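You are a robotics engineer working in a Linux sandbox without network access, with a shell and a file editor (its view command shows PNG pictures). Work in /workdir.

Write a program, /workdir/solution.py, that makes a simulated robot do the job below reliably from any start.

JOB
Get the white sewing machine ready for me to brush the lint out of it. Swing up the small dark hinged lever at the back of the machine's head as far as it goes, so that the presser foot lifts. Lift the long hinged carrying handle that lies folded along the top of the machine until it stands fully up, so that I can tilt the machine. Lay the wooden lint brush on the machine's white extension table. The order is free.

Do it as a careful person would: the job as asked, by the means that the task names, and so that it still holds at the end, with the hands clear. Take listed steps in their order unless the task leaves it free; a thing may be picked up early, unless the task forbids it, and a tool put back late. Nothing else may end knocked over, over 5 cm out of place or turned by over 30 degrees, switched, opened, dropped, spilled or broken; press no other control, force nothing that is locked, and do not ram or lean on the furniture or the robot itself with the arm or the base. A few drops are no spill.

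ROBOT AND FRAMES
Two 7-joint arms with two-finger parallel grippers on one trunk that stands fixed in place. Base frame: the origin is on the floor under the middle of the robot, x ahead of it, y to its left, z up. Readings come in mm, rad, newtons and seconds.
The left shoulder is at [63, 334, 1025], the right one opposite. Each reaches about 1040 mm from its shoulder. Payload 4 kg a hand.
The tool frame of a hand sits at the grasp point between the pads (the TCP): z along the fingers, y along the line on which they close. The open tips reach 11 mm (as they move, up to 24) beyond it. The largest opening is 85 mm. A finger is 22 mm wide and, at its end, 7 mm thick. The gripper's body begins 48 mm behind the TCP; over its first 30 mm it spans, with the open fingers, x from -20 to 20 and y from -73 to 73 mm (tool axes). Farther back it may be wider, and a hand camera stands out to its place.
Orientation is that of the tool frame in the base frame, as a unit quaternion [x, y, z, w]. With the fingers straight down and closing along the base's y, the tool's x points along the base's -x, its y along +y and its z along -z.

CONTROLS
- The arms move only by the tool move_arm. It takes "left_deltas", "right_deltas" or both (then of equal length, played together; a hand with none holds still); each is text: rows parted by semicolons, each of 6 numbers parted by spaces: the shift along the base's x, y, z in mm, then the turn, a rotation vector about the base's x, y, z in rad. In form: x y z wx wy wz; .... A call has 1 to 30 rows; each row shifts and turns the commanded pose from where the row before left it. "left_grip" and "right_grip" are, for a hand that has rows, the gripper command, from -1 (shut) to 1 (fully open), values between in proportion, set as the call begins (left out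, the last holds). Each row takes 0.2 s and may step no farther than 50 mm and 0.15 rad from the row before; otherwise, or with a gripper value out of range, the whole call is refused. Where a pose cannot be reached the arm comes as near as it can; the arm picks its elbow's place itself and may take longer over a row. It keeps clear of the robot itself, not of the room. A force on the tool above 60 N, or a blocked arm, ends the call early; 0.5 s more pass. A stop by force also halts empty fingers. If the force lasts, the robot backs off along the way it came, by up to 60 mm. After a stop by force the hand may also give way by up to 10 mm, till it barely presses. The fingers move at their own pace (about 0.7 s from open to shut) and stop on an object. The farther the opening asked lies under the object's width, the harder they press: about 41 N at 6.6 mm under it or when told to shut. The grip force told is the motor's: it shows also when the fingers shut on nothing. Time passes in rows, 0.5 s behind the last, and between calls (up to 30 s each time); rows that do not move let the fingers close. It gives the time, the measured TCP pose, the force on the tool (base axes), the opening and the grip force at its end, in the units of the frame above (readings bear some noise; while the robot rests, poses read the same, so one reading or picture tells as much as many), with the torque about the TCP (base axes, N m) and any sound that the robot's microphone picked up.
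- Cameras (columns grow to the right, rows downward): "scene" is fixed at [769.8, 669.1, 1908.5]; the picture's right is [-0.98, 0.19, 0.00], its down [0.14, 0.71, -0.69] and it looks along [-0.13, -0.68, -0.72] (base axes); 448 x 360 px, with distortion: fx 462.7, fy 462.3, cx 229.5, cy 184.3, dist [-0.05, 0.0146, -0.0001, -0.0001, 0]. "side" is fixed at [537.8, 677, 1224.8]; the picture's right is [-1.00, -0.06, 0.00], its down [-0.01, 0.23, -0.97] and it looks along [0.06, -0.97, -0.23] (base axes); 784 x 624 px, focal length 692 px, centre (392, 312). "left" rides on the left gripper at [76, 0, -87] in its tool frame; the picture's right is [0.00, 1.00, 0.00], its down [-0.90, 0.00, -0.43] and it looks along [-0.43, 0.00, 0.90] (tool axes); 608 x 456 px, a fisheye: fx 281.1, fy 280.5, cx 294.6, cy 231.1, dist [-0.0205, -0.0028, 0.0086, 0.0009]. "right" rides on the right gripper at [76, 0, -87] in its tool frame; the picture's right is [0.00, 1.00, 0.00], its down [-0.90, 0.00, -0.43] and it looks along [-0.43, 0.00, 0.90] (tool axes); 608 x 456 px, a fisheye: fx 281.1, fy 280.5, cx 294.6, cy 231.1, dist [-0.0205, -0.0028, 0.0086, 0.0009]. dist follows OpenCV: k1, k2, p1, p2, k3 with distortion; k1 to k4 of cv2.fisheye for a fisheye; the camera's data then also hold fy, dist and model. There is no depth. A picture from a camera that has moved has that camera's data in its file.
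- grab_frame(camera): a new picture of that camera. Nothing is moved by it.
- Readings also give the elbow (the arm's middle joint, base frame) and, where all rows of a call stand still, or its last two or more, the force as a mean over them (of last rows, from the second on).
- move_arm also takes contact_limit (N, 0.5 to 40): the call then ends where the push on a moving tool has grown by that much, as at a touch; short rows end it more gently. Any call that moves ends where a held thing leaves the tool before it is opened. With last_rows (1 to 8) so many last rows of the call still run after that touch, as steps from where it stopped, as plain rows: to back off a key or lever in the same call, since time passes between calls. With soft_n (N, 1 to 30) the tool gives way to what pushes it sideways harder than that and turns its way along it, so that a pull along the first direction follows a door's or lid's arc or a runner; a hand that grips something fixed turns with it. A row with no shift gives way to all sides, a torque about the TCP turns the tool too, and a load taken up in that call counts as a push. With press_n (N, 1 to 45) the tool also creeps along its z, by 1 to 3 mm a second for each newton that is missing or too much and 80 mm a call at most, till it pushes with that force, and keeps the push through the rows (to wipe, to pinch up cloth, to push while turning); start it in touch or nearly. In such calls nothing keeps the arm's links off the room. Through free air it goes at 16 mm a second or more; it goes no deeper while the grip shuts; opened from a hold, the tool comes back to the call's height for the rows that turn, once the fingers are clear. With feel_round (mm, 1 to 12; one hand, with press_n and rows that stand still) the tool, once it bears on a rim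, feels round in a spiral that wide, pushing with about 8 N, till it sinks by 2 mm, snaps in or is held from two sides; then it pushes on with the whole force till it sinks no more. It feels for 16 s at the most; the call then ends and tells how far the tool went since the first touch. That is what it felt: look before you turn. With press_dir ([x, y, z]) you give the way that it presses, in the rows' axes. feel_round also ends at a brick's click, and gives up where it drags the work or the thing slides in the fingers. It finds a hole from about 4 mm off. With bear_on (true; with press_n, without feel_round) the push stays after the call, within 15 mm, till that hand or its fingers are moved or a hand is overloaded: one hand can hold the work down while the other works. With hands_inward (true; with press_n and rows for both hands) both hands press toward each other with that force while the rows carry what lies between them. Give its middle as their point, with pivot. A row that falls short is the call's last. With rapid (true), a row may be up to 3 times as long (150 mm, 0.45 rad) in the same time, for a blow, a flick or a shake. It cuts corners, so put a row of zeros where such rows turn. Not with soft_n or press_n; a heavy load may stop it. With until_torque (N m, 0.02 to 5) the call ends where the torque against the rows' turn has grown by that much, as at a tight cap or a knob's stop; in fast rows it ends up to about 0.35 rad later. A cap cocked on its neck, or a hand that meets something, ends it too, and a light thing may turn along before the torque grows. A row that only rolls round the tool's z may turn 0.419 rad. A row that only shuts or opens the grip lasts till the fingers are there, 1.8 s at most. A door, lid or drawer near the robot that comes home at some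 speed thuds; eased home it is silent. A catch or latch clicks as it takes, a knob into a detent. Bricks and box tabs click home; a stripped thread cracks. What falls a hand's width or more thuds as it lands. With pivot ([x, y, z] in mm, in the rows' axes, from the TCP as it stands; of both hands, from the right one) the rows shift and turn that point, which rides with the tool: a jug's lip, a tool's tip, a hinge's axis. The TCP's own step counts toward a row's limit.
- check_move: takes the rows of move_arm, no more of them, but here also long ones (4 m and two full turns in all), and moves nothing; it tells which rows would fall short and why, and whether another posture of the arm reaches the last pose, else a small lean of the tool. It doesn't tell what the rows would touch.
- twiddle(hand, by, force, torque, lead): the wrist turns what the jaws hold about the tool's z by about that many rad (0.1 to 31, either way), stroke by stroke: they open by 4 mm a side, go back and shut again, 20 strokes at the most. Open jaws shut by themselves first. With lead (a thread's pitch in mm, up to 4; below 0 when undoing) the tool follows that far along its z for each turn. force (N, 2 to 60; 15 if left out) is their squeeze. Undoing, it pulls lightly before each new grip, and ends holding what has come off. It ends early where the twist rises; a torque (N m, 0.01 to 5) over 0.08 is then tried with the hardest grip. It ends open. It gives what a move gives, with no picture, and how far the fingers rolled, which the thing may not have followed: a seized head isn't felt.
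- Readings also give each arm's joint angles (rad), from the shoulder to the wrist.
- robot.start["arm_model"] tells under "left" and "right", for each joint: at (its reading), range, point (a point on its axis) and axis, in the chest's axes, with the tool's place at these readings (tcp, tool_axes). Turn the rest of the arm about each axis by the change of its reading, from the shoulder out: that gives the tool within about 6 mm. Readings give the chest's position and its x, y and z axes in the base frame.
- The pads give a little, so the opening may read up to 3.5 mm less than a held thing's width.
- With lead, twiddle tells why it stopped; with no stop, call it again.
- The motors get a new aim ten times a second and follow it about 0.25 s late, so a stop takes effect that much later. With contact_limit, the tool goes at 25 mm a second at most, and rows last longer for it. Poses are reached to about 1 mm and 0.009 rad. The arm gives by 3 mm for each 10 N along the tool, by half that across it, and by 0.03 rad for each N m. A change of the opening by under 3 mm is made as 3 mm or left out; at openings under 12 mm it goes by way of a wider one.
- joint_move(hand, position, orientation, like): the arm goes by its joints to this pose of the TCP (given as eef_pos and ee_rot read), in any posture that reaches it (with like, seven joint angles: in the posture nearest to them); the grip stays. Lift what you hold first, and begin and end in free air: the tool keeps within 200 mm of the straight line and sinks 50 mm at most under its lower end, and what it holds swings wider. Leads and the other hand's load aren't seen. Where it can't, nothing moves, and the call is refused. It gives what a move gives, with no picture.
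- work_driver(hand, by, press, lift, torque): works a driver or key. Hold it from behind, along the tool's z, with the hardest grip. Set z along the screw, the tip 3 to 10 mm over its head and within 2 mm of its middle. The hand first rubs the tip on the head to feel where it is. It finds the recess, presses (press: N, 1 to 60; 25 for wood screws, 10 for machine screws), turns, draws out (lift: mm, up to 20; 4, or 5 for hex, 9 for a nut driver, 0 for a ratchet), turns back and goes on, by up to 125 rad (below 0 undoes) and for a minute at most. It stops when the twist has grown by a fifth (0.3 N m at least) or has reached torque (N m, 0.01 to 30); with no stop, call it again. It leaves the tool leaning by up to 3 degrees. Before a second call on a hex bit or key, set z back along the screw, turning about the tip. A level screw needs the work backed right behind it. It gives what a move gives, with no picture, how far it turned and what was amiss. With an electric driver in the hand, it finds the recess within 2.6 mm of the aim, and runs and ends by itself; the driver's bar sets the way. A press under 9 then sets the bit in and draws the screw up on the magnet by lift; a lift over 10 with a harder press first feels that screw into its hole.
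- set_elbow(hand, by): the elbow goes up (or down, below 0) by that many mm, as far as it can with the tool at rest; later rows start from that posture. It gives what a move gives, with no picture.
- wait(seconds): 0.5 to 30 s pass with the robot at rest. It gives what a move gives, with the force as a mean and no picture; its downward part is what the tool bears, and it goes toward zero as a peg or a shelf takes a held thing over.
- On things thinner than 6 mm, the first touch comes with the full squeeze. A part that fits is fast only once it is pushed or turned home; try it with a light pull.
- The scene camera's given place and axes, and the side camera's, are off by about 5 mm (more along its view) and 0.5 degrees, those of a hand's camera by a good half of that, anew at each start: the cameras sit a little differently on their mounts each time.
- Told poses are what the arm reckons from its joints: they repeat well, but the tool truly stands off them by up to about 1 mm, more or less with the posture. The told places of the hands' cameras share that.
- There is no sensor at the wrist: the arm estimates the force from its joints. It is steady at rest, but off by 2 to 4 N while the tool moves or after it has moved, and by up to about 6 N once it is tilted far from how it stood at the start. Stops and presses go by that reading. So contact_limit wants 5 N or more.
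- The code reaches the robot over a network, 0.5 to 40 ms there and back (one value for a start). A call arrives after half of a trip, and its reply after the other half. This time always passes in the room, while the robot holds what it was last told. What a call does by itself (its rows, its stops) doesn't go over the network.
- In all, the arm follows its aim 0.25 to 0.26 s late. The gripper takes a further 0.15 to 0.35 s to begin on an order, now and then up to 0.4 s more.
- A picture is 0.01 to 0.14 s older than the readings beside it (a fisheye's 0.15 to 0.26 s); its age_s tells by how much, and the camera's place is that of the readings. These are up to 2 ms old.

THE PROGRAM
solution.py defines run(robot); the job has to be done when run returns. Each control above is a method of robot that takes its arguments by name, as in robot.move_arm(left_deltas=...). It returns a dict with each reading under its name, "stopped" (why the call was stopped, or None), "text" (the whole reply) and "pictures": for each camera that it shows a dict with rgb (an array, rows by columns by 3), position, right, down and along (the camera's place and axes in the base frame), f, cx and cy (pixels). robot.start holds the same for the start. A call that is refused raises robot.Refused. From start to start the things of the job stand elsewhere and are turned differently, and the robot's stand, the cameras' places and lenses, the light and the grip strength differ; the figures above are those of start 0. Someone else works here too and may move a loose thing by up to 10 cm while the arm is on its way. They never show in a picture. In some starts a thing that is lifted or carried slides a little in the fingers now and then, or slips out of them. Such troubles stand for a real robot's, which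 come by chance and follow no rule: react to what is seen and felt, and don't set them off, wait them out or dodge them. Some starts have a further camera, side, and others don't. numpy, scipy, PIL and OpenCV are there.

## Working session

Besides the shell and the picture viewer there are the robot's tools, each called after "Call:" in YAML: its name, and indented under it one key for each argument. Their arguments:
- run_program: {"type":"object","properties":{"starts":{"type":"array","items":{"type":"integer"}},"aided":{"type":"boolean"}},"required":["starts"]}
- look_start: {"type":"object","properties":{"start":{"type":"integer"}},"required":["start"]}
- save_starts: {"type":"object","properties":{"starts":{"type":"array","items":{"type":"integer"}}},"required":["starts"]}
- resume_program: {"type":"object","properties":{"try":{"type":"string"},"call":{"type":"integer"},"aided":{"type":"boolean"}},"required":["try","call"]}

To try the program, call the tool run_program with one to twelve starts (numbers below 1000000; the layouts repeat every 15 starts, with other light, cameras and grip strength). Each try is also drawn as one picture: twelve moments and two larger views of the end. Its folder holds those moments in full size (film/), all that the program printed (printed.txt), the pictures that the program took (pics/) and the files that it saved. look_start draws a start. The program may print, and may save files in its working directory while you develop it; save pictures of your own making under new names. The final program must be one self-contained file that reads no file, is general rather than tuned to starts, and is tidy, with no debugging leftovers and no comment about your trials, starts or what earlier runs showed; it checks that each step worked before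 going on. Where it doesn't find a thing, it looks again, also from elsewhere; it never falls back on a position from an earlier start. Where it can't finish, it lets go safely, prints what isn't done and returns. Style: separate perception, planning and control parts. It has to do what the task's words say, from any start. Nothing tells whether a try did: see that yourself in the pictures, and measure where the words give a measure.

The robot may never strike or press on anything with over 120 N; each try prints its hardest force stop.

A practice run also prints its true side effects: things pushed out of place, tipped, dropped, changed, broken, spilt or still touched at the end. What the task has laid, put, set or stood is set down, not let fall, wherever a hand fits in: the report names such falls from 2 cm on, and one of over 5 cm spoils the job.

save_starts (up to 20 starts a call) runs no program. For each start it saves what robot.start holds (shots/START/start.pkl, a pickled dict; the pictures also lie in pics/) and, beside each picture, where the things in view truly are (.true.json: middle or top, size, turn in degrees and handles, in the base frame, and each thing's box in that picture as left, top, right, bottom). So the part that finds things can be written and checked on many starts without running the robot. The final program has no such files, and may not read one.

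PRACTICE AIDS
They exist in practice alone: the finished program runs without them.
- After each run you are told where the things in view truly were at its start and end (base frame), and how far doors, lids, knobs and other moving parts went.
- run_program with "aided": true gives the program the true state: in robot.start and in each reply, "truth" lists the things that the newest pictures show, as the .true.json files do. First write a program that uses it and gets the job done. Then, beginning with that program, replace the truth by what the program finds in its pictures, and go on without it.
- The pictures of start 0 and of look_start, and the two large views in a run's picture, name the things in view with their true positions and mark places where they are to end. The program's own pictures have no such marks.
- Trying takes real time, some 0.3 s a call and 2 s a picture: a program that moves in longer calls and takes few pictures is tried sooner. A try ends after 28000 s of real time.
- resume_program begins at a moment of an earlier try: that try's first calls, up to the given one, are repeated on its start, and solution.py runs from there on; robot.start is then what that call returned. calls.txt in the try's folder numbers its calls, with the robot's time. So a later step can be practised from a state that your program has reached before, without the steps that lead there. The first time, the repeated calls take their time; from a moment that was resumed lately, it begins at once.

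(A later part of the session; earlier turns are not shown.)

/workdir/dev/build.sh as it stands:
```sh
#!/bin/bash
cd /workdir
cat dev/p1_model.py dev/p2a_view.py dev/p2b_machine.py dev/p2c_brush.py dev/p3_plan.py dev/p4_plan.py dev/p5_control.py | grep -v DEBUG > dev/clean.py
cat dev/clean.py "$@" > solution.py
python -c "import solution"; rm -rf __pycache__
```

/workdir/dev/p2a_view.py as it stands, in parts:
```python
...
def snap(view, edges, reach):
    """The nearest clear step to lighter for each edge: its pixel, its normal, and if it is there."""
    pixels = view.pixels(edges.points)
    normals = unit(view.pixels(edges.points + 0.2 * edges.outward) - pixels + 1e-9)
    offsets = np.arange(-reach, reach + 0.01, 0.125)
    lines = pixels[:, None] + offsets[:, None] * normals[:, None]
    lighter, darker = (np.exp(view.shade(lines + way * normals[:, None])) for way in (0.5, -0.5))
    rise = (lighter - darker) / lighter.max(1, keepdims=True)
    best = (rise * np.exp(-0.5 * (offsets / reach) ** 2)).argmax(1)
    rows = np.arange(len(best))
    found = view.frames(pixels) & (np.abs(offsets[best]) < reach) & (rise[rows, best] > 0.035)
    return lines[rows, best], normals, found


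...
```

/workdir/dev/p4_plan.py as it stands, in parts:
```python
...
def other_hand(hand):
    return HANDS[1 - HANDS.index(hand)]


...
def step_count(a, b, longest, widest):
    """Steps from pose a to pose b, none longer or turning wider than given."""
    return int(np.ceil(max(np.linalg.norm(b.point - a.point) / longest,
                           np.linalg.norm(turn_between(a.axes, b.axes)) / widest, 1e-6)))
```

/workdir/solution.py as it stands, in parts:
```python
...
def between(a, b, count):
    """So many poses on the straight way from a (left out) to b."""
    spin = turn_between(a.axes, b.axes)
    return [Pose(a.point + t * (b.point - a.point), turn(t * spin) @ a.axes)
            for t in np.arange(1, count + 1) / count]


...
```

```bash
cd /workdir && sed -n 520,930p solution.py
```

```text
        self.shoulder = self.joints[1]

    def chain(self, postures):
        """Joint points, joint axes, TCP and tool axes of each posture."""
        axes, shift = np.tile(np.eye(3), (len(postures), 1, 1)), np.zeros((len(postures), 3))
        joints, joint_axes = [], []
        for point, axis, angles in zip(self.joints, self.joint_axes, (postures - self.zero).T):
            joints.append(axes @ point + shift)
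            joint_axes.append(axes @ axis)
            axes = axes @ turn(np.outer(angles, axis))
            shift = joints[-1] - axes @ point
        return (np.stack(joints, 1), np.stack(joint_axes, 1),
                axes @ self.tcp + shift, axes @ self.tool)

    def pose(self, posture):
        _, _, points, axes = self.chain(posture[None])
        return Pose(points[0], axes[0])

    def track(self, postures, points, axes, rounds):
        """Least joint motion to the tool poses, as the robot's own rows do it; and the miss."""
        for left in range(rounds, -1, -1):
            joints, joint_axes, tcp, tool = self.chain(postures)
            error = np.hstack([(points - tcp) / self.TURN_WEIGHT, turn_between(tool, axes)])
            if not left:
                return postures, np.linalg.norm(error, axis=1) * self.TURN_WEIGHT
            sweep = np.cross(joint_axes, tcp[:, None] - joints) / self.TURN_WEIGHT
            slope = np.dstack([sweep, joint_axes])
            normal = np.swapaxes(slope, 1, 2) @ slope + 1e-3 * np.eye(6)
            step = (slope @ np.linalg.solve(normal, error[..., None]))[..., 0]
            postures = postures + step / np.maximum(1, 2 * np.abs(step).max(1, keepdims=True))

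    def seeds(self, pose):
        """Elbow-up guesses for a pose, with the elbow and the wrist set in several ways."""
        wrist = pose.point - pose.axes[:, 2] * np.linalg.norm(self.tcp - self.joints[5])
        dx, dy, _ = wrist - self.shoulder
        swing = np.arctan2(dy, dx) * np.sign(self.joint_axes[0, 2])
        return np.array([[swing + lean, 0.7, 0.0, 1.3, roll, bend, 0.0] for lean, (roll, bend)
                         in product((-0.6, 0.0, 0.6), ((0.8, 1.2), (-0.8, 1.2),
                                                       (0.8, -1.2), (-0.8, -1.2)))])

    def slack(self, postures):
        """How far the joint nearest to an end of its range is from that end."""
        return np.minimum(postures - self.low, self.high - postures).min(-1)

    def balls(self, postures, opening):
        """Balls over the pads, the rest of the hand and the arm's links, for each posture."""
        joints, _, points, axes = self.chain(postures)
        middles = np.concatenate([np.linspace(joints[:, 1], joints[:, 3], 8, axis=1)[:, 1:],
                                  np.linspace(joints[:, 3], joints[:, 5], 8, axis=1)[:, 1:]], 1)
        radii = np.concatenate([np.full(7, 62.0), np.linspace(60, 50, 7)])
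        links = np.dstack([middles, np.broadcast_to(radii, middles.shape[:2])])
        pads, rest = hand_balls(opening)
        return placed(pads, points, axes), placed(rest, points, axes), links


def gap_to_boxes(middles, radii, boxes):
    outside = np.maximum(boxes[:, 0] - middles[..., None, :], middles[..., None, :] - boxes[:, 1])
    distance = np.linalg.norm(np.maximum(outside, 0), axis=-1) + np.minimum(outside.max(-1), 0)
    return (distance.min(-1) - radii).min(-1)


def gap_to_balls(balls, others):
    distance = np.linalg.norm(balls[..., None, :3] - others[:, :3], axis=-1) - others[:, 3]
    return (distance.min(-1) - balls[..., 3]).min(-1)


def string_of_balls(a, b, count, radius):
    return np.column_stack([np.linspace(a, b, count), np.full(count, radius)])


class Room:
    """What one arm has to keep off: the desk, the machine and the rest of the robot."""

    def __init__(self, machine, robot_balls, worked=None):
        self.machine = machine
        parts = {"lever": self._lever_balls(machine.lever),
                 "handle": self._handle_balls(machine.handle)}
        own = np.vstack([balls for name, balls in parts.items() if name != worked])
        own[:, :3] = machine.to_base(own[:, :3])
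        self.balls = np.vstack([own, robot_balls])

    @staticmethod
    def _lever_balls(angle):
        rod = swung(LEVER_ROD, LEVER_HINGE, angle)
        return string_of_balls(rod[0], rod[-1], 5, 7)

    @staticmethod
    def _handle_balls(angle):
        middle, half = swung(BAR_MIDDLE, HANDLE_HINGE, angle), X * (BAR_HALF[0] + 10)
        return string_of_balls(middle - half, middle + half, 12, 15)

    def gap(self, balls, clutter=0.0):
        """Least free space round each set of balls, with clutter so high on the desk."""
        own = self.machine.to_own(balls[..., :3])
        return np.min([gap_to_boxes(own, balls[..., 3], MACHINE_BOXES),
                       gap_to_balls(balls, self.balls),
                       (own[..., 2] - balls[..., 3]).min(-1) - clutter], axis=0)


# A stroke is the tool's way through one step: a dict of named legs in their order. The arm
# travels by its joints to the first pose, and goes from there on straight lines.
Leg = namedtuple("Leg", "poses opening")
Plan = namedtuple("Plan", "hand posture stroke")

# The fingers' heading against the hinge's axis, their dip and their roll (degrees).
LEVER_APPROACHES = ((30, 20, 15), (40, 20, 15), (25, 15, 30), (52, 28, 15))
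# The heading, and the tips' distance from the bar's middle: a flat palm has to clear the bar's end.
HANDLE_APPROACHES = ((40, 55), (55, 55), (30, 85), (75, 55), (25, 88))

STAND_OFF = 100.0
SHORT_OF_STOP = 0.14
HANDLE_FORK = 46.0
HANDLE_PLAY = HANDLE_FORK / 2 - BAR_HALF[2]
PICK_OPENING = 56.0
RELEASE_OPENING = 50.0
TIP_CLEARANCE = 5.0
RAKE_LENGTH = 85.0


def viewpoints(machine, places):
    for point, heading, dip in places:
        pose = machine.pose(Pose(np.array(point, float), tool_axes(heading, dip)))
        yield {"ready": Leg([pose], FULL_OPENING)}


def survey_strokes(machine):
    """Places behind the head from which a hand's camera sees the lever and the handle."""
    return viewpoints(machine, (([-60, 165, 350], -55, 28), ([-130, 130, 360], -35, 30),
                                ([-60, 120, 380], -45, 38), ([-90, 200, 320], -55, 20)))


def lookout_strokes(machine):
    """Places from which a hand's camera sees the desk behind the machine, and the table."""
    return viewpoints(machine, (([30, 250, 220], 0, 45), ([-170, 130, 260], -45, 65),
                                ([150, 220, 220], 30, 50), ([-50, 330, 220], 0, 70)))


def lever_strokes(machine):
    """One open finger slips in behind the lever, and the edge of its pad lifts it."""
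    for (heading, dip, roll), side in product(LEVER_APPROACHES, (1, -1)):
        axes = tool_axes(-90 + side * (90 - heading), dip, side * roll)
        edge = axes @ [11, side * FULL_OPENING / 2, finger_reach(FULL_OPENING) - 17]
        arc = [machine.pose(Pose(swung(LEVER_UNDERSIDE, LEVER_HINGE, angle) - edge, axes))
               for angle in np.append(np.linspace(0, LEVER_TRAVEL - SHORT_OF_STOP, 8),
                                      LEVER_TRAVEL + SHORT_OF_STOP)]
        behind = shifted(arc[0], 14 * side * arc[0].axes[:, 1] - 8 * Z)
        under = shifted(arc[-2], -10 * Z)
        yield {"ready": Leg([backed(behind, STAND_OFF)], FULL_OPENING),
               "enter": Leg([behind], FULL_OPENING),
               "swing": Leg(arc[:-1], FULL_OPENING),
               "seat": Leg(arc[-1:], FULL_OPENING),
               "leave": Leg([under, backed(under, STAND_OFF)], FULL_OPENING)}


def handle_strokes(machine):
    """The fingers fork the bar loosely and turn with it; the lower pad does the lifting."""
    for (heading, along), side in product(HANDLE_APPROACHES, (1, -1)):
        axes = tool_axes(-90 + side * (90 - heading), 0, -90 * side)
        tips = BAR_MIDDLE - along * side * X - heading / 20 * Y
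        tcp = tips - finger_reach(HANDLE_FORK) * axes[:, 2]

        def fork(angle, lift):
            return machine.pose(Pose(swung(tcp + lift * Z, HANDLE_HINGE, angle),
                                     turn(X * angle) @ axes))

        nearly_up = HANDLE_TRAVEL - SHORT_OF_STOP
        first = min(machine.handle, nearly_up)
        around, free = fork(first, 0), fork(HANDLE_TRAVEL, 0)
        yield {"ready": Leg([backed(around, STAND_OFF)], FULL_OPENING),
               "enter": Leg([around], HANDLE_FORK),
               "swing": Leg([fork(angle, HANDLE_PLAY)
                             for angle in np.linspace(first, nearly_up, 15)], HANDLE_FORK),
               "seat": Leg([fork(HANDLE_TRAVEL, HANDLE_PLAY + 12)], HANDLE_FORK),
               "leave": Leg([free, backed(free, STAND_OFF)], HANDLE_FORK)}


def rake_strokes(machine, brush):
    """Shut fingertips hook or bear on a brush that lies too near the table, and draw it out."""
    x, y, _ = machine.to_own(brush.foot)
    for behind, dip, heading in product((24, 12, 0), (55, 40, 32), (-75, -50, -30, -15)):
        axes = tool_axes(heading, dip)

        def tips(out, up):
            edge = axes @ [-11, 0, finger_reach(SHUT)]
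            return machine.pose(Pose([x, y + out, BRUSH_HEIGHT + up] - edge, axes))

        yield {"ready": Leg([tips(RAKE_LENGTH, 90)], FULL_OPENING),
               "enter": Leg([tips(40, 10), tips(-behind, 10)], SHUT),
               "hook": Leg([tips(-behind, -14)], SHUT),
               "draw": Leg([tips(RAKE_LENGTH - behind, -14)], SHUT)}


Grip = namedtuple("Grip", "cost heading dip along opening")


def brush_grips(brush):
    """Ways to pinch the brush across its back. Steep, square and central ones cost least."""
    for way, skew, dip, along in product((0, 180), (0, -15, 15, -30, 30),
                                         (80, 65, 52, 42, 35, 30), (0, -15, -30, -42)):
        yield Grip(cost=(80 - dip) / 5 + abs(skew) / 2 + abs(along) / 3,
                   heading=np.degrees(brush.yaw) + way + skew,
                   dip=dip, along=along, opening=PICK_OPENING + 0.6 * abs(skew))


def gripping(foot, heading, dip):
    """Tool pose whose pads pinch a brush that lies at foot, just clear of the surface."""
    axes = tool_axes(heading, dip)
    height = TIP_CLEARANCE - axes[2] @ [-11, 0, finger_reach(BRUSH_WIDTH)]
    pinched = foot + 0.7 * BRUSH_HEIGHT * Z
    return Pose(pinched + axes[:, 2] * (height - 0.7 * BRUSH_HEIGHT) / axes[2, 2], axes)


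def way_up(pose):
    """From a grip on a lying thing to just over it, and on to where the camera sees all of it."""
    return [shifted(backed(pose, 25), 30 * Z), shifted(backed(pose, 85), 65 * Z)]


def pick_legs(brush, grip):
    lengthwise = np.array([np.cos(brush.yaw), np.sin(brush.yaw), 0])
    lengthwise *= np.sign(lengthwise @ tool_axes(grip.heading, 0)[:, 2])
    grasp = gripping(brush.foot + grip.along * lengthwise, grip.heading, grip.dip)
    near, ready = way_up(grasp)
    return {"ready": Leg([ready], FULL_OPENING),
            "near": Leg([near], grip.opening),
            "grasp": Leg([grasp], grip.opening)}


def place_legs(machine, grip, spot, heading):
    foot = machine.to_base(spot) + grip.along * tool_axes(heading, 0)[:, 2]
    down = gripping(foot, heading, grip.dip)
    return {"cross": Leg([shifted(down, 18 * Z)], SHUT),
            "lower": Leg([down], SHUT),
            "leave": Leg(way_up(down), RELEASE_OPENING)}


def carry_legs(machine, grasp, over):
    """Low over the desk up to the table's rim, and only there up to the table's height."""
    start, end = machine.to_own(grasp.point), machine.to_own(over.point)
    if start[2] > TABLE_TOP:
        return {"lift": Leg([shifted(grasp, 18 * Z)], SHUT)}
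    beside = np.array([end[0], TABLE_BOX[1, 1] + 105, start[2] + 35])
    return {"lift": Leg([shifted(grasp, 35 * Z)], SHUT),
            "carry": Leg([Pose(machine.to_base(beside), over.axes)], SHUT),
            "rise": Leg([Pose(machine.to_base([*beside[:2], end[2] + 12]), over.axes)], SHUT)}


class Planner:
    """Chooses the hand, the stroke and the arm's posture, and finds free ways between postures."""

    WRIST_RANGE = (270.0, 728.0)
    JOINT_SLACK = 0.1
    HAND_GAP = 7.0
    LINK_GAP = 15.0
    TRAVEL_GAP = 45.0
    CLUTTER = 30.0

    def __init__(self, start):
        self.arms = {hand: Arm(start, hand) for hand in HANDS}
        self.random = np.random.default_rng(0)

    def parked(self, hand):
        """The arm folded up in front of its own shoulder, turned a little outward."""
        arm = self.arms[hand]
        outward = 0.35 * np.sign(arm.shoulder[1] * arm.joint_axes[0, 2])
        return np.array([outward, -0.3, 0.0, 1.7, 0.0, 1.0, 0.0])

    def room(self, hand, machine, worked=None, other_posture=None):
        other = other_hand(hand)
        posture = self.parked(other) if other_posture is None else other_posture
        balls = [part[0] for part in self.arms[other].balls(posture[None], FULL_OPENING)]
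        balls.append(string_of_balls(self.arms[other].shoulder - 280 * Z,
                                     self.arms[other].shoulder, 5, 60))
        balls.append(string_of_balls([-20, 0, 750], [-20, 0, 1600], 15, 60))
        return Room(machine, np.vstack(balls), worked)

    def stretch(self, hand, legs):
        """Least and greatest distance from the shoulder to the wrist along the legs."""
        arm = self.arms[hand]
        length = np.linalg.norm(arm.tcp - arm.joints[5])
        spans = [np.linalg.norm(backed(pose, length).point - arm.shoulder)
                 for leg in legs.values() for pose in leg.poses]
        return min(spans), max(spans)

    def in_reach(self, hand, legs):
        least, most = self.stretch(hand, legs)
        return self.WRIST_RANGE[0] < least and most < self.WRIST_RANGE[1]

    @staticmethod
    def samples(legs):
        """Close-set poses along the legs, each with its opening."""
        last = None
        for leg in legs.values():
            for pose in leg.poses:
                steps = [pose] if last is None else between(last, pose, step_count(last, pose, 25, 0.15))
                yield from ((step, leg.opening) for step in steps)
                last = pose

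    def hand_is_clear(self, room, legs):
        """The pads may come close to things; the rest of the hand has to keep a gap."""
        for pose, opening in self.samples(legs):
            pads, rest = (room.gap(placed(balls, pose.point[None], pose.axes[None]))[0]
                          for balls in hand_balls(opening))
            if pads < 0 or rest < self.HAND_GAP:
                return False
        return True

    def plans(self, hand, room, stroke, now):
        """Postures from which the arm can follow the whole stroke, the handiest first."""
        arm, samples = self.arms[hand], list(self.samples(stroke))
        first = samples[0][0]
        starts, _ = arm.track(np.vstack([now, arm.seeds(first)]), *first, rounds=25)
        starts = (starts + np.pi) % (2 * np.pi) - np.pi
        postures, slack, gap = starts, np.full(len(starts), 0.5), np.full(len(starts), 80.0)
        for pose, opening in samples:
            moved, miss = arm.track(postures, *pose, rounds=3)
            slack = np.minimum(slack, arm.slack(moved))
            gap = np.minimum(gap, room.gap(arm.balls(moved, opening)[2], self.CLUTTER))
            good = ((miss < 1.5) & (np.abs(moved - postures).max(1) < 0.7)
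                    & (slack > self.JOINT_SLACK) & (gap > self.LINK_GAP))
            if not good.any():
                return []
            starts, postures, slack, gap = starts[good], moved[good], slack[good], gap[good]
        cost = np.linalg.norm(starts - now, axis=1) - 3 * slack - gap / 40
        return [Plan(hand, starts[i], stroke) for i in np.argsort(cost)[:2]]

    def machine_plans(self, machine, strokes, worked, postures, hands):
        """Plans for strokes at the machine; hands are tried in the order given."""
        for stroke, hand in product(strokes, hands):
            room = self.room(hand, machine, worked)
            if self.in_reach(hand, stroke) and self.hand_is_clear(room, stroke):
                yield from self.plans(hand, room, stroke, postures[hand])

    def brush_plans(self, machine, brush, postures, hands):
        """Plans that pick the brush up and lay it on the free part of the extension table."""
        options = []
        rooms = {hand: self.room(hand, machine) for hand in hands}
        tools = {hand: self.arms[hand].pose(postures[hand]) for hand in hands}
        for grip in brush_grips(brush):
            pick = pick_legs(brush, grip)
            ready = pick["ready"].poses[0]
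            for hand in (hand for hand in hands if self.in_reach(hand, pick)):
                strain = max(0, self.stretch(hand, pick)[1] - 680) / 8
                way = np.linalg.norm(ready.point - tools[hand].point)
                spin = np.linalg.norm(turn_between(tools[hand].axes, ready.axes))
                options.append((grip.cost + strain + min(way / 60, 4) + 3 * spin, hand, grip, pick))
        for _, hand, grip, pick in sorted(options, key=lambda option: option[0]):
            room, now = rooms[hand], postures[hand]
            if self.hand_is_clear(room, pick) and self.plans(hand, room, pick, now):
                for stroke in self._deliveries(machine, hand, room, grip, pick):
                    yield from self.plans(hand, room, stroke, now)

    def _deliveries(self, machine, hand, room, grip, pick):
        """Whole strokes for one pick. The hand turns as little as it can against the arm."""
        grasp, shoulder = pick["grasp"].poses[0], self.arms[hand].shoulder
        picked_at = grip.heading - bearing(grasp.point - shoulder)
        picked_at = np.clip((picked_at + 180) % 360 - 180, -120, 120)
        for rimward, extra in product((15, 60), (0, -25, 25, -50, 50, -80, 80, -120, 120)):
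            spot = TABLE_FREE_MIDDLE + rimward * Y
            heading = bearing(machine.to_base(spot) - shoulder) + picked_at + extra
            place = place_legs(machine, grip, spot, heading)
            stroke = {**pick, **carry_legs(machine, grasp, place["cross"].poses[0]), **place}
            if self.in_reach(hand, stroke) and self.hand_is_clear(room, stroke):
                yield stroke

    def route(self, hand, room, start, goal):
        """Postures that lead from start to goal through free air, or None."""
        arm = self.arms[hand]

        def gaps(postures):
            return room.gap(np.concatenate(arm.balls(postures, FULL_OPENING), 1), self.CLUTTER)

        end_gaps = gaps(np.array([start, goal])) - 3

        def is_free(stops):
            way = np.vstack([np.linspace(a, b, 2 + int(np.abs(b - a).max() / 0.04))
                             for a, b in zip(stops, stops[1:])])
            from_ends = np.abs(way[:, None] - [start, goal]).max(-1)
            needed = np.minimum((end_gaps + 40 * from_ends).min(1), self.TRAVEL_GAP)
            return (gaps(way) >= needed).all()

        if is_free([start, goal]):
            return [goal]
        for spread in np.linspace(0.1, 0.9, 150):
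            via = start + self.random.uniform(0.2, 0.8) * (goal - start)
            via += self.random.normal(0, spread, 7)
            if arm.slack(via) > self.JOINT_SLACK and is_free([start, via, goal]):
                return [via, goal]
        return None


def other_hand(hand):
    return HANDS[1 - HANDS.index(hand)]


def bearing(direction):
    return np.degrees(np.arctan2(direction[1], direction[0]))


def step_count(a, b, longest, widest):
    """Steps from pose a to pose b, none longer or turning wider than given."""
    return int(np.ceil(max(np.linalg.norm(b.point - a.point) / longest,
                           np.linalg.norm(turn_between(a.axes, b.axes)) / widest, 1e-6)))


# ======================================================================================
# Control
# ======================================================================================

class Setback(Exception):
    """An attempt did not work out; the hand is empty and clear, and the step may be retried."""
```

```bash
cd /workdir && sed -n 930,1289p solution.py
```

```text
class Body:
    """The robot's controls, in terms of poses."""

    MAX_ROWS = 30

    def __init__(self, robot):
        self.robot, self.reading = robot, robot.start

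    def pose(self, hand):
        return Pose(np.array(self.reading[f"{hand}_eef_pos"]),
                    Rotation.from_quat(self.reading[f"{hand}_ee_rot"]).as_matrix())

    def distance(self, hand, pose):
        return np.linalg.norm(self.pose(hand).point - pose.point)

    def postures(self):
        return {hand: np.array(self.reading[f"{hand}_joint angles"]) for hand in HANDS}

    def opening(self, hand):
        return self.reading[f"{hand}_width"]

    def look(self, camera):
        """A new view. A hand rests first, as its pictures are older than their readings."""
        if camera in HANDS:
            self.reading = self.robot.wait(seconds=0.5)
        return View(self.robot.grab_frame(camera=camera)["pictures"][camera])

    def grip(self, hand, opening):
        self._play(hand, [np.zeros(6)], opening)

    def move(self, hand, leg, step=15.0, feel=None):
        """Follows a leg in rows of at most step mm; False if something stopped it early."""
        rows, last = [], self.pose(hand)
        for pose in leg.poses:
            count = step_count(last, pose, step, 0.07)
            change = np.append(pose.point - last.point, turn_between(last.axes, pose.axes))
            rows += [change / count] * count
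            last = pose
        options = {} if feel is None else {"contact_limit": feel}
        return all(self._play(hand, rows[i:i + self.MAX_ROWS], leg.opening, **options)
                   for i in range(0, len(rows), self.MAX_ROWS))

    def ease(self, hand, leg, feel):
        """Creeps along a leg up to a touch. Only a stop that repeats counts as one."""
        for _ in range(5):
            before = self.pose(hand)
            if self.move(hand, leg, 0.8, feel) or self.distance(hand, before) < 1.5:
                return

    def _play(self, hand, rows, opening, **options):
        options[f"{hand}_deltas"] = "; ".join(" ".join(f"{v:.5f}" for v in row) for row in rows)
        options[f"{hand}_grip"] = float(2 * opening / FULL_OPENING - 1)
        return self._call(self.robot.move_arm, **options)

    def move_joints(self, hand, pose, posture):
        return self._call(self.robot.joint_move, hand=hand, position=pose.point.tolist(),
                          orientation=Rotation.from_matrix(pose.axes).as_quat().tolist(),
                          like=posture.tolist())

    def _call(self, control, **arguments):
        """False if the robot declines the call or is stopped in it."""
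        try:
            self.reading = control(**arguments)
        except self.robot.Refused:
            return False
        return not self.reading["stopped"]


class Job:
    """The three steps, each one checked by sight and retried if it did not work."""

    ROUNDS = 2
    ATTEMPTS = 5
    BUMP = 12.0
    TOUCH = 7.0

    def __init__(self, robot):
        self.body, self.planner = Body(robot), Planner(robot.start)
        self.fixed_cameras = [name for name in robot.start["pictures"] if name not in HANDS]
        self.machine, self.hand = None, "right"
        self.poor_sighted = set()
        self.brush_is_laid = False

    # ----- the whole job

    def undone(self):
        """The steps that are not known to be done, by what is still amiss."""
        steps = {}
        if not (self.machine and self.machine.lever_is_up):
            steps["the presser foot lever is not fully up"] = self.raise_lever
        if not (self.machine and self.machine.handle_is_up):
            steps["the carrying handle is not fully up"] = self.raise_handle
        if not self.brush_is_laid:
            steps["the lint brush does not lie on the extension table"] = self.lay_brush
        return steps

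    def do(self):
        self.locate_machine()
        self.survey()
        for _ in range(self.ROUNDS):
            for step in self.undone().values():
                self.persist(step)
            self.review()
            if not self.undone():
                return

    def persist(self, step):
        for _ in range(self.ATTEMPTS):
            try:
                return step()
            except Setback as setback:
                print(f"Setback: {setback}.")

    def review(self):
        """Takes the hand clear and sees whether everything still holds."""
        self.survey()
        self.park(self.hand)
        brush = self.spot_brush()
        if brush:
            self.brush_is_laid = lies_on_table(self.machine, brush)

    # ----- getting about

    def hands(self):
        """The hand at work first, unless only the other one's camera has served well."""
        return sorted([self.hand, other_hand(self.hand)], key=self.poor_sighted.__contains__)

    def travel(self, hand, goal, pose=None):
        """Takes an arm to a posture through free air; False if no way is found."""
        arm = self.planner.arms[hand]
        postures = self.body.postures()
        room = self.planner.room(hand, self.machine, other_posture=postures[other_hand(hand)])
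        route = self.planner.route(hand, room, postures[hand], goal)
        if route is None:
            return False
        stops = np.vstack([np.linspace(a, b, 2 + int(np.abs(b - a).max() / 1.2))[1:]
                           for a, b in zip([postures[hand]] + route, route)])
        poses = [arm.pose(stop) for stop in stops[:-1]] + [pose or arm.pose(goal)]
        return all(self.body.move_joints(hand, *stop) for stop in zip(poses, stops))

    def park(self, hand):
        parked = self.planner.parked(hand)
        return np.abs(self.body.postures()[hand] - parked).max() < 0.2 or self.travel(hand, parked)

    def get_ready(self, plans, purpose):
        """Goes to the start of the first plan that can be reached, and returns its stroke."""
        for plan in islice(plans, 8):
            if (self.park(other_hand(plan.hand))
                    and self.travel(plan.hand, plan.posture, plan.stroke["ready"].poses[0])):
                self.hand = plan.hand
                return plan.stroke
        raise Setback(f"no arm finds a free way to the {purpose}")

    def get_ready_at_machine(self, strokes, part, hands):
        plans = self.planner.machine_plans(self.machine, strokes, part, self.body.postures(), hands)
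        return self.get_ready(plans, part)

    def get_ready_at_brush(self, brush):
        """A stroke that delivers the brush; where no grip fits, one that rakes it into the open."""
        machine, state = self.machine, (self.body.postures(), self.hands())
        picks = self.planner.brush_plans(machine, brush, *state)
        rakes = self.planner.machine_plans(machine, rake_strokes(machine, brush), None, *state)
        return self.get_ready(chain(picks, rakes), "brush")

    def retrace(self, stroke, first, stopped):
        """Goes back from where the leg named stopped was cut short to the leg named first."""
        names = list(stroke)
        passed = [pose for name in names[names.index(first):names.index(stopped)]
                  for pose in stroke[name].poses]
        poses, opening = stroke[stopped]
        passed += poses[:np.argmin([self.body.distance(self.hand, pose) for pose in poses])]
        self.body.move(self.hand, Leg(passed[::-1], opening), 8)

    # ----- looking

    def views_from(self, strokes):
        """Looks from one viewpoint after another, with each hand that can reach it."""
        for stroke, hand in sorted(product(strokes, self.hands()),
                                   key=lambda option: option[1] in self.poor_sighted):
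            try:
                self.get_ready_at_machine([stroke], "viewpoint", [hand])
            except Setback:
                continue
            yield self.body.look(self.hand)

    def spot_machine(self):
        for camera in self.fixed_cameras + self.hands():
            machine = find_machine(self.body.look(camera))
            if machine:
                self.machine = machine
                return True
        return False

    def locate_machine(self):
        """Finds the machine roughly. If no camera sees it, the hands tilt theirs up and look again."""
        for _ in range(self.ATTEMPTS):
            if self.spot_machine():
                return
            for hand in HANDS:
                point, axes = self.body.pose(hand)
                raised = Pose(point + 30 * (X + Z), turn(-0.2 * Y) @ axes)
                self.body.move(hand, Leg([raised], FULL_OPENING), feel=self.BUMP)
        raise Setback("the sewing machine is nowhere to be seen")

    def survey(self):
        """Reads the machine's place and its two angles from close by."""
        for _ in range(self.ROUNDS):
            for view in self.views_from(survey_strokes(self.machine)):
                machine = read_machine(self.machine, view)
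                if machine:
                    self.machine = machine
                    return
                self.poor_sighted.add(self.hand)
                believed = self.machine.origin
                if self.spot_machine() and np.linalg.norm(self.machine.origin - believed) > 40:
                    break
        raise Setback("the machine cannot be made out from close by")

    def brush_in(self, views):
        return next(filter(None, (find_brush(self.machine, view) for view in views)), None)

    def brush_at_hand(self):
        return find_brush(self.machine, self.body.look(self.hand))

    def spot_brush(self):
        cameras = [self.hand, *self.fixed_cameras, other_hand(self.hand)]
        return self.brush_in(map(self.body.look, cameras))

    def search_brush(self):
        brush = self.brush_in(self.views_from(lookout_strokes(self.machine)))
        if not brush:
            raise Setback("the brush is nowhere to be seen")
        return brush

    # ----- the hinged parts

    def raise_lever(self):
        self.swing_up("lever", lever_strokes)
        if not self.machine.lever_is_up:
            raise Setback("the lever did not stay fully up")

    def raise_handle(self):
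        self.swing_up("handle", handle_strokes)
        if not self.machine.handle_is_up:
            raise Setback("the handle did not stay fully up")

    def swing_up(self, part, strokes):
        """Checks its aim, swings the part up, eases it against its stop and reads its angle."""
        body = self.body
        stroke = self.get_ready_at_machine(strokes(self.machine), part, self.hands())
        if not (self.hand in self.poor_sighted or still_stands(self.machine, body.look(self.hand))):
            self.survey()
            stroke = self.get_ready_at_machine(strokes(self.machine), part, self.hands())
        if not body.move(self.hand, stroke["enter"], 4, self.BUMP):
            self.retrace(stroke, "ready", "enter")
        elif (body.move(self.hand, stroke["swing"], 4, self.BUMP)
              or body.distance(self.hand, stroke["swing"].poses[-1]) < 10):
            body.ease(self.hand, stroke["seat"], self.TOUCH)
            body.move(self.hand, stroke["leave"], 8)
        else:
            self.retrace(stroke, "ready", "swing")
        body.grip(self.hand, FULL_OPENING)
        self.survey()

    # ----- the brush

    def lay_brush(self):
        brush = self.spot_brush() or self.search_brush()
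        if not lies_on_table(self.machine, brush):
            self.deliver_brush(self.pick_brush(self.look_closer(brush)))
            brush = self.spot_brush() or self.search_brush()
        self.brush_is_laid = lies_on_table(self.machine, brush)
        if not self.brush_is_laid:
            raise Setback("the brush did not end up well on the table")

    def holds_brush(self):
        return 0.3 * BRUSH_WIDTH < self.body.opening(self.hand) < 1.6 * BRUSH_WIDTH

    def look_closer(self, brush):
        """The brush as it is seen from just over it, or failing that from a lookout."""
        with suppress(Setback):
            self.get_ready_at_brush(brush)
            brush = self.brush_at_hand()
            if brush:
                return brush
            self.poor_sighted.add(self.hand)
        return self.search_brush()

    def still_lies(self, brush):
        seen = self.brush_at_hand()
        return same_place(brush, seen) if seen else self.hand in self.poor_sighted

    def pick_brush(self, brush):
        """Looks once more on the way down, grips, and returns the stroke to go on with."""
        body = self.body
        stroke = self.get_ready_at_brush(brush)
        if "grasp" not in stroke:
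            self.rake_brush(stroke)
            raise Setback("the brush had to be drawn away from the table first")
        body.move(self.hand, stroke["near"])
        if not self.still_lies(brush):
            trouble = "the brush is no longer where it was seen"
        elif not body.move(self.hand, stroke["grasp"], 4, self.BUMP):
            trouble = "the fingers met something on their way to the brush"
        else:
            body.grip(self.hand, SHUT)
            if self.holds_brush():
                return stroke
            trouble = "the fingers missed the brush"
            body.grip(self.hand, stroke["grasp"].opening)
        self.retrace(stroke, "ready", "grasp")
        body.grip(self.hand, FULL_OPENING)
        raise Setback(trouble)

    def rake_brush(self, stroke):
        """Lowers the tips till they touch, and draws them out at that height."""
        body = self.body
        body.grip(self.hand, SHUT)
        if body.move(self.hand, stroke["enter"], 4, self.BUMP):
            body.ease(self.hand, stroke["hook"], self.TOUCH)
        drawn = stroke["draw"].poses[0]
        drawn = shifted(drawn, (body.pose(self.hand).point - drawn.point) * Z)
        body.move(self.hand, Leg([drawn], SHUT), 4, 2 * self.BUMP)
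        self.draw_off(SHUT)

    def deliver_brush(self, stroke):
        """Carries the brush to the table. If its way is blocked, it is put back where it lay."""
        paces = (("lift", 6, None), ("carry", 14, None), ("rise", 10, None), ("cross", 5, self.BUMP))
        for name, step, feel in (pace for pace in paces if pace[0] in stroke):
            arrived = self.body.move(self.hand, stroke[name], step, feel)
            if not self.holds_brush():
                self.draw_off(SHUT)
                raise Setback("the brush slipped out of the fingers")
            if not arrived:
                self.retrace(stroke, "lift", name)
                self.set_down(stroke["grasp"].poses[0])
                raise Setback("the brush met something on its way")
        self.set_down(stroke["lower"].poses[0])

    def set_down(self, pose):
        self.body.ease(self.hand, Leg([shifted(pose, -12 * Z)], SHUT), self.TOUCH)
        opening = RELEASE_OPENING if self.holds_brush() else SHUT
        self.body.grip(self.hand, opening)
        self.draw_off(opening)

    def draw_off(self, opening):
        self.body.move(self.hand, Leg(way_up(self.body.pose(self.hand)), opening), 10)
        self.body.grip(self.hand, FULL_OPENING)


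def run(robot):
    job = Job(robot)
    try:
        job.do()
    except (Setback, robot.Refused) as reason:
        print(f"Giving up: {reason}.")
    for shortfall in job.undone():
        print(f"Not done: {shortfall}.")
```

```bash
cd /workdir && python - <<'E'
import re
def sub(f,a,b):
    s=open(f).read(); assert s.count(a)==1,(f,a); open(f,'w').write(s.replace(a,b))
sub('dev/p2a_view.py','"""The nearest clear step to lighter for each edge: its pixel, its normal, and if it is there."""','"""Each edge\'s nearest clear step to lighter: its pixel, its normal, and if it is there."""')
sub('dev/p4_plan.py','''                steps = [pose] if last is None else between(last, pose, step_count(last, pose, 25, 0.15))
''','''                steps = between(last, pose, step_count(last, pose, 25, 0.15)) if last else [pose]
''')
sub('dev/p5_control.py','"""Finds the machine roughly. If no camera sees it, the hands tilt theirs up and look again."""','"""Finds the machine roughly. If no camera sees it, the hands tilt theirs up a little."""')
sub('dev/p5_control.py','''        paces = (("lift", 6, None), ("carry", 14, None), ("rise", 10, None), ("cross", 5, self.BUMP))
''','''        paces = (("lift", 6, None), ("carry", 14, None), ("rise", 10, None),
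                 ("cross", 5, self.BUMP))
''')
sub('dev/p5_control.py','''        return sorted([self.hand, other_hand(self.hand)], key=self.poor_sighted.__contains__)''','''        return sorted([self.hand, other_hand(self.hand)], key=lambda h: h in self.poor_sighted)''')
E
dev/build.sh && awk 'length>100 {print FNR": "$0}' solution.py; md5sum solution.py; cp solution.py dev/final_candidate1.py; grep -n -i "debug\|pickle\|open(" solution.py
```

```text
1a12b0206e84f6eb9766537c326a94ea  solution.py
```

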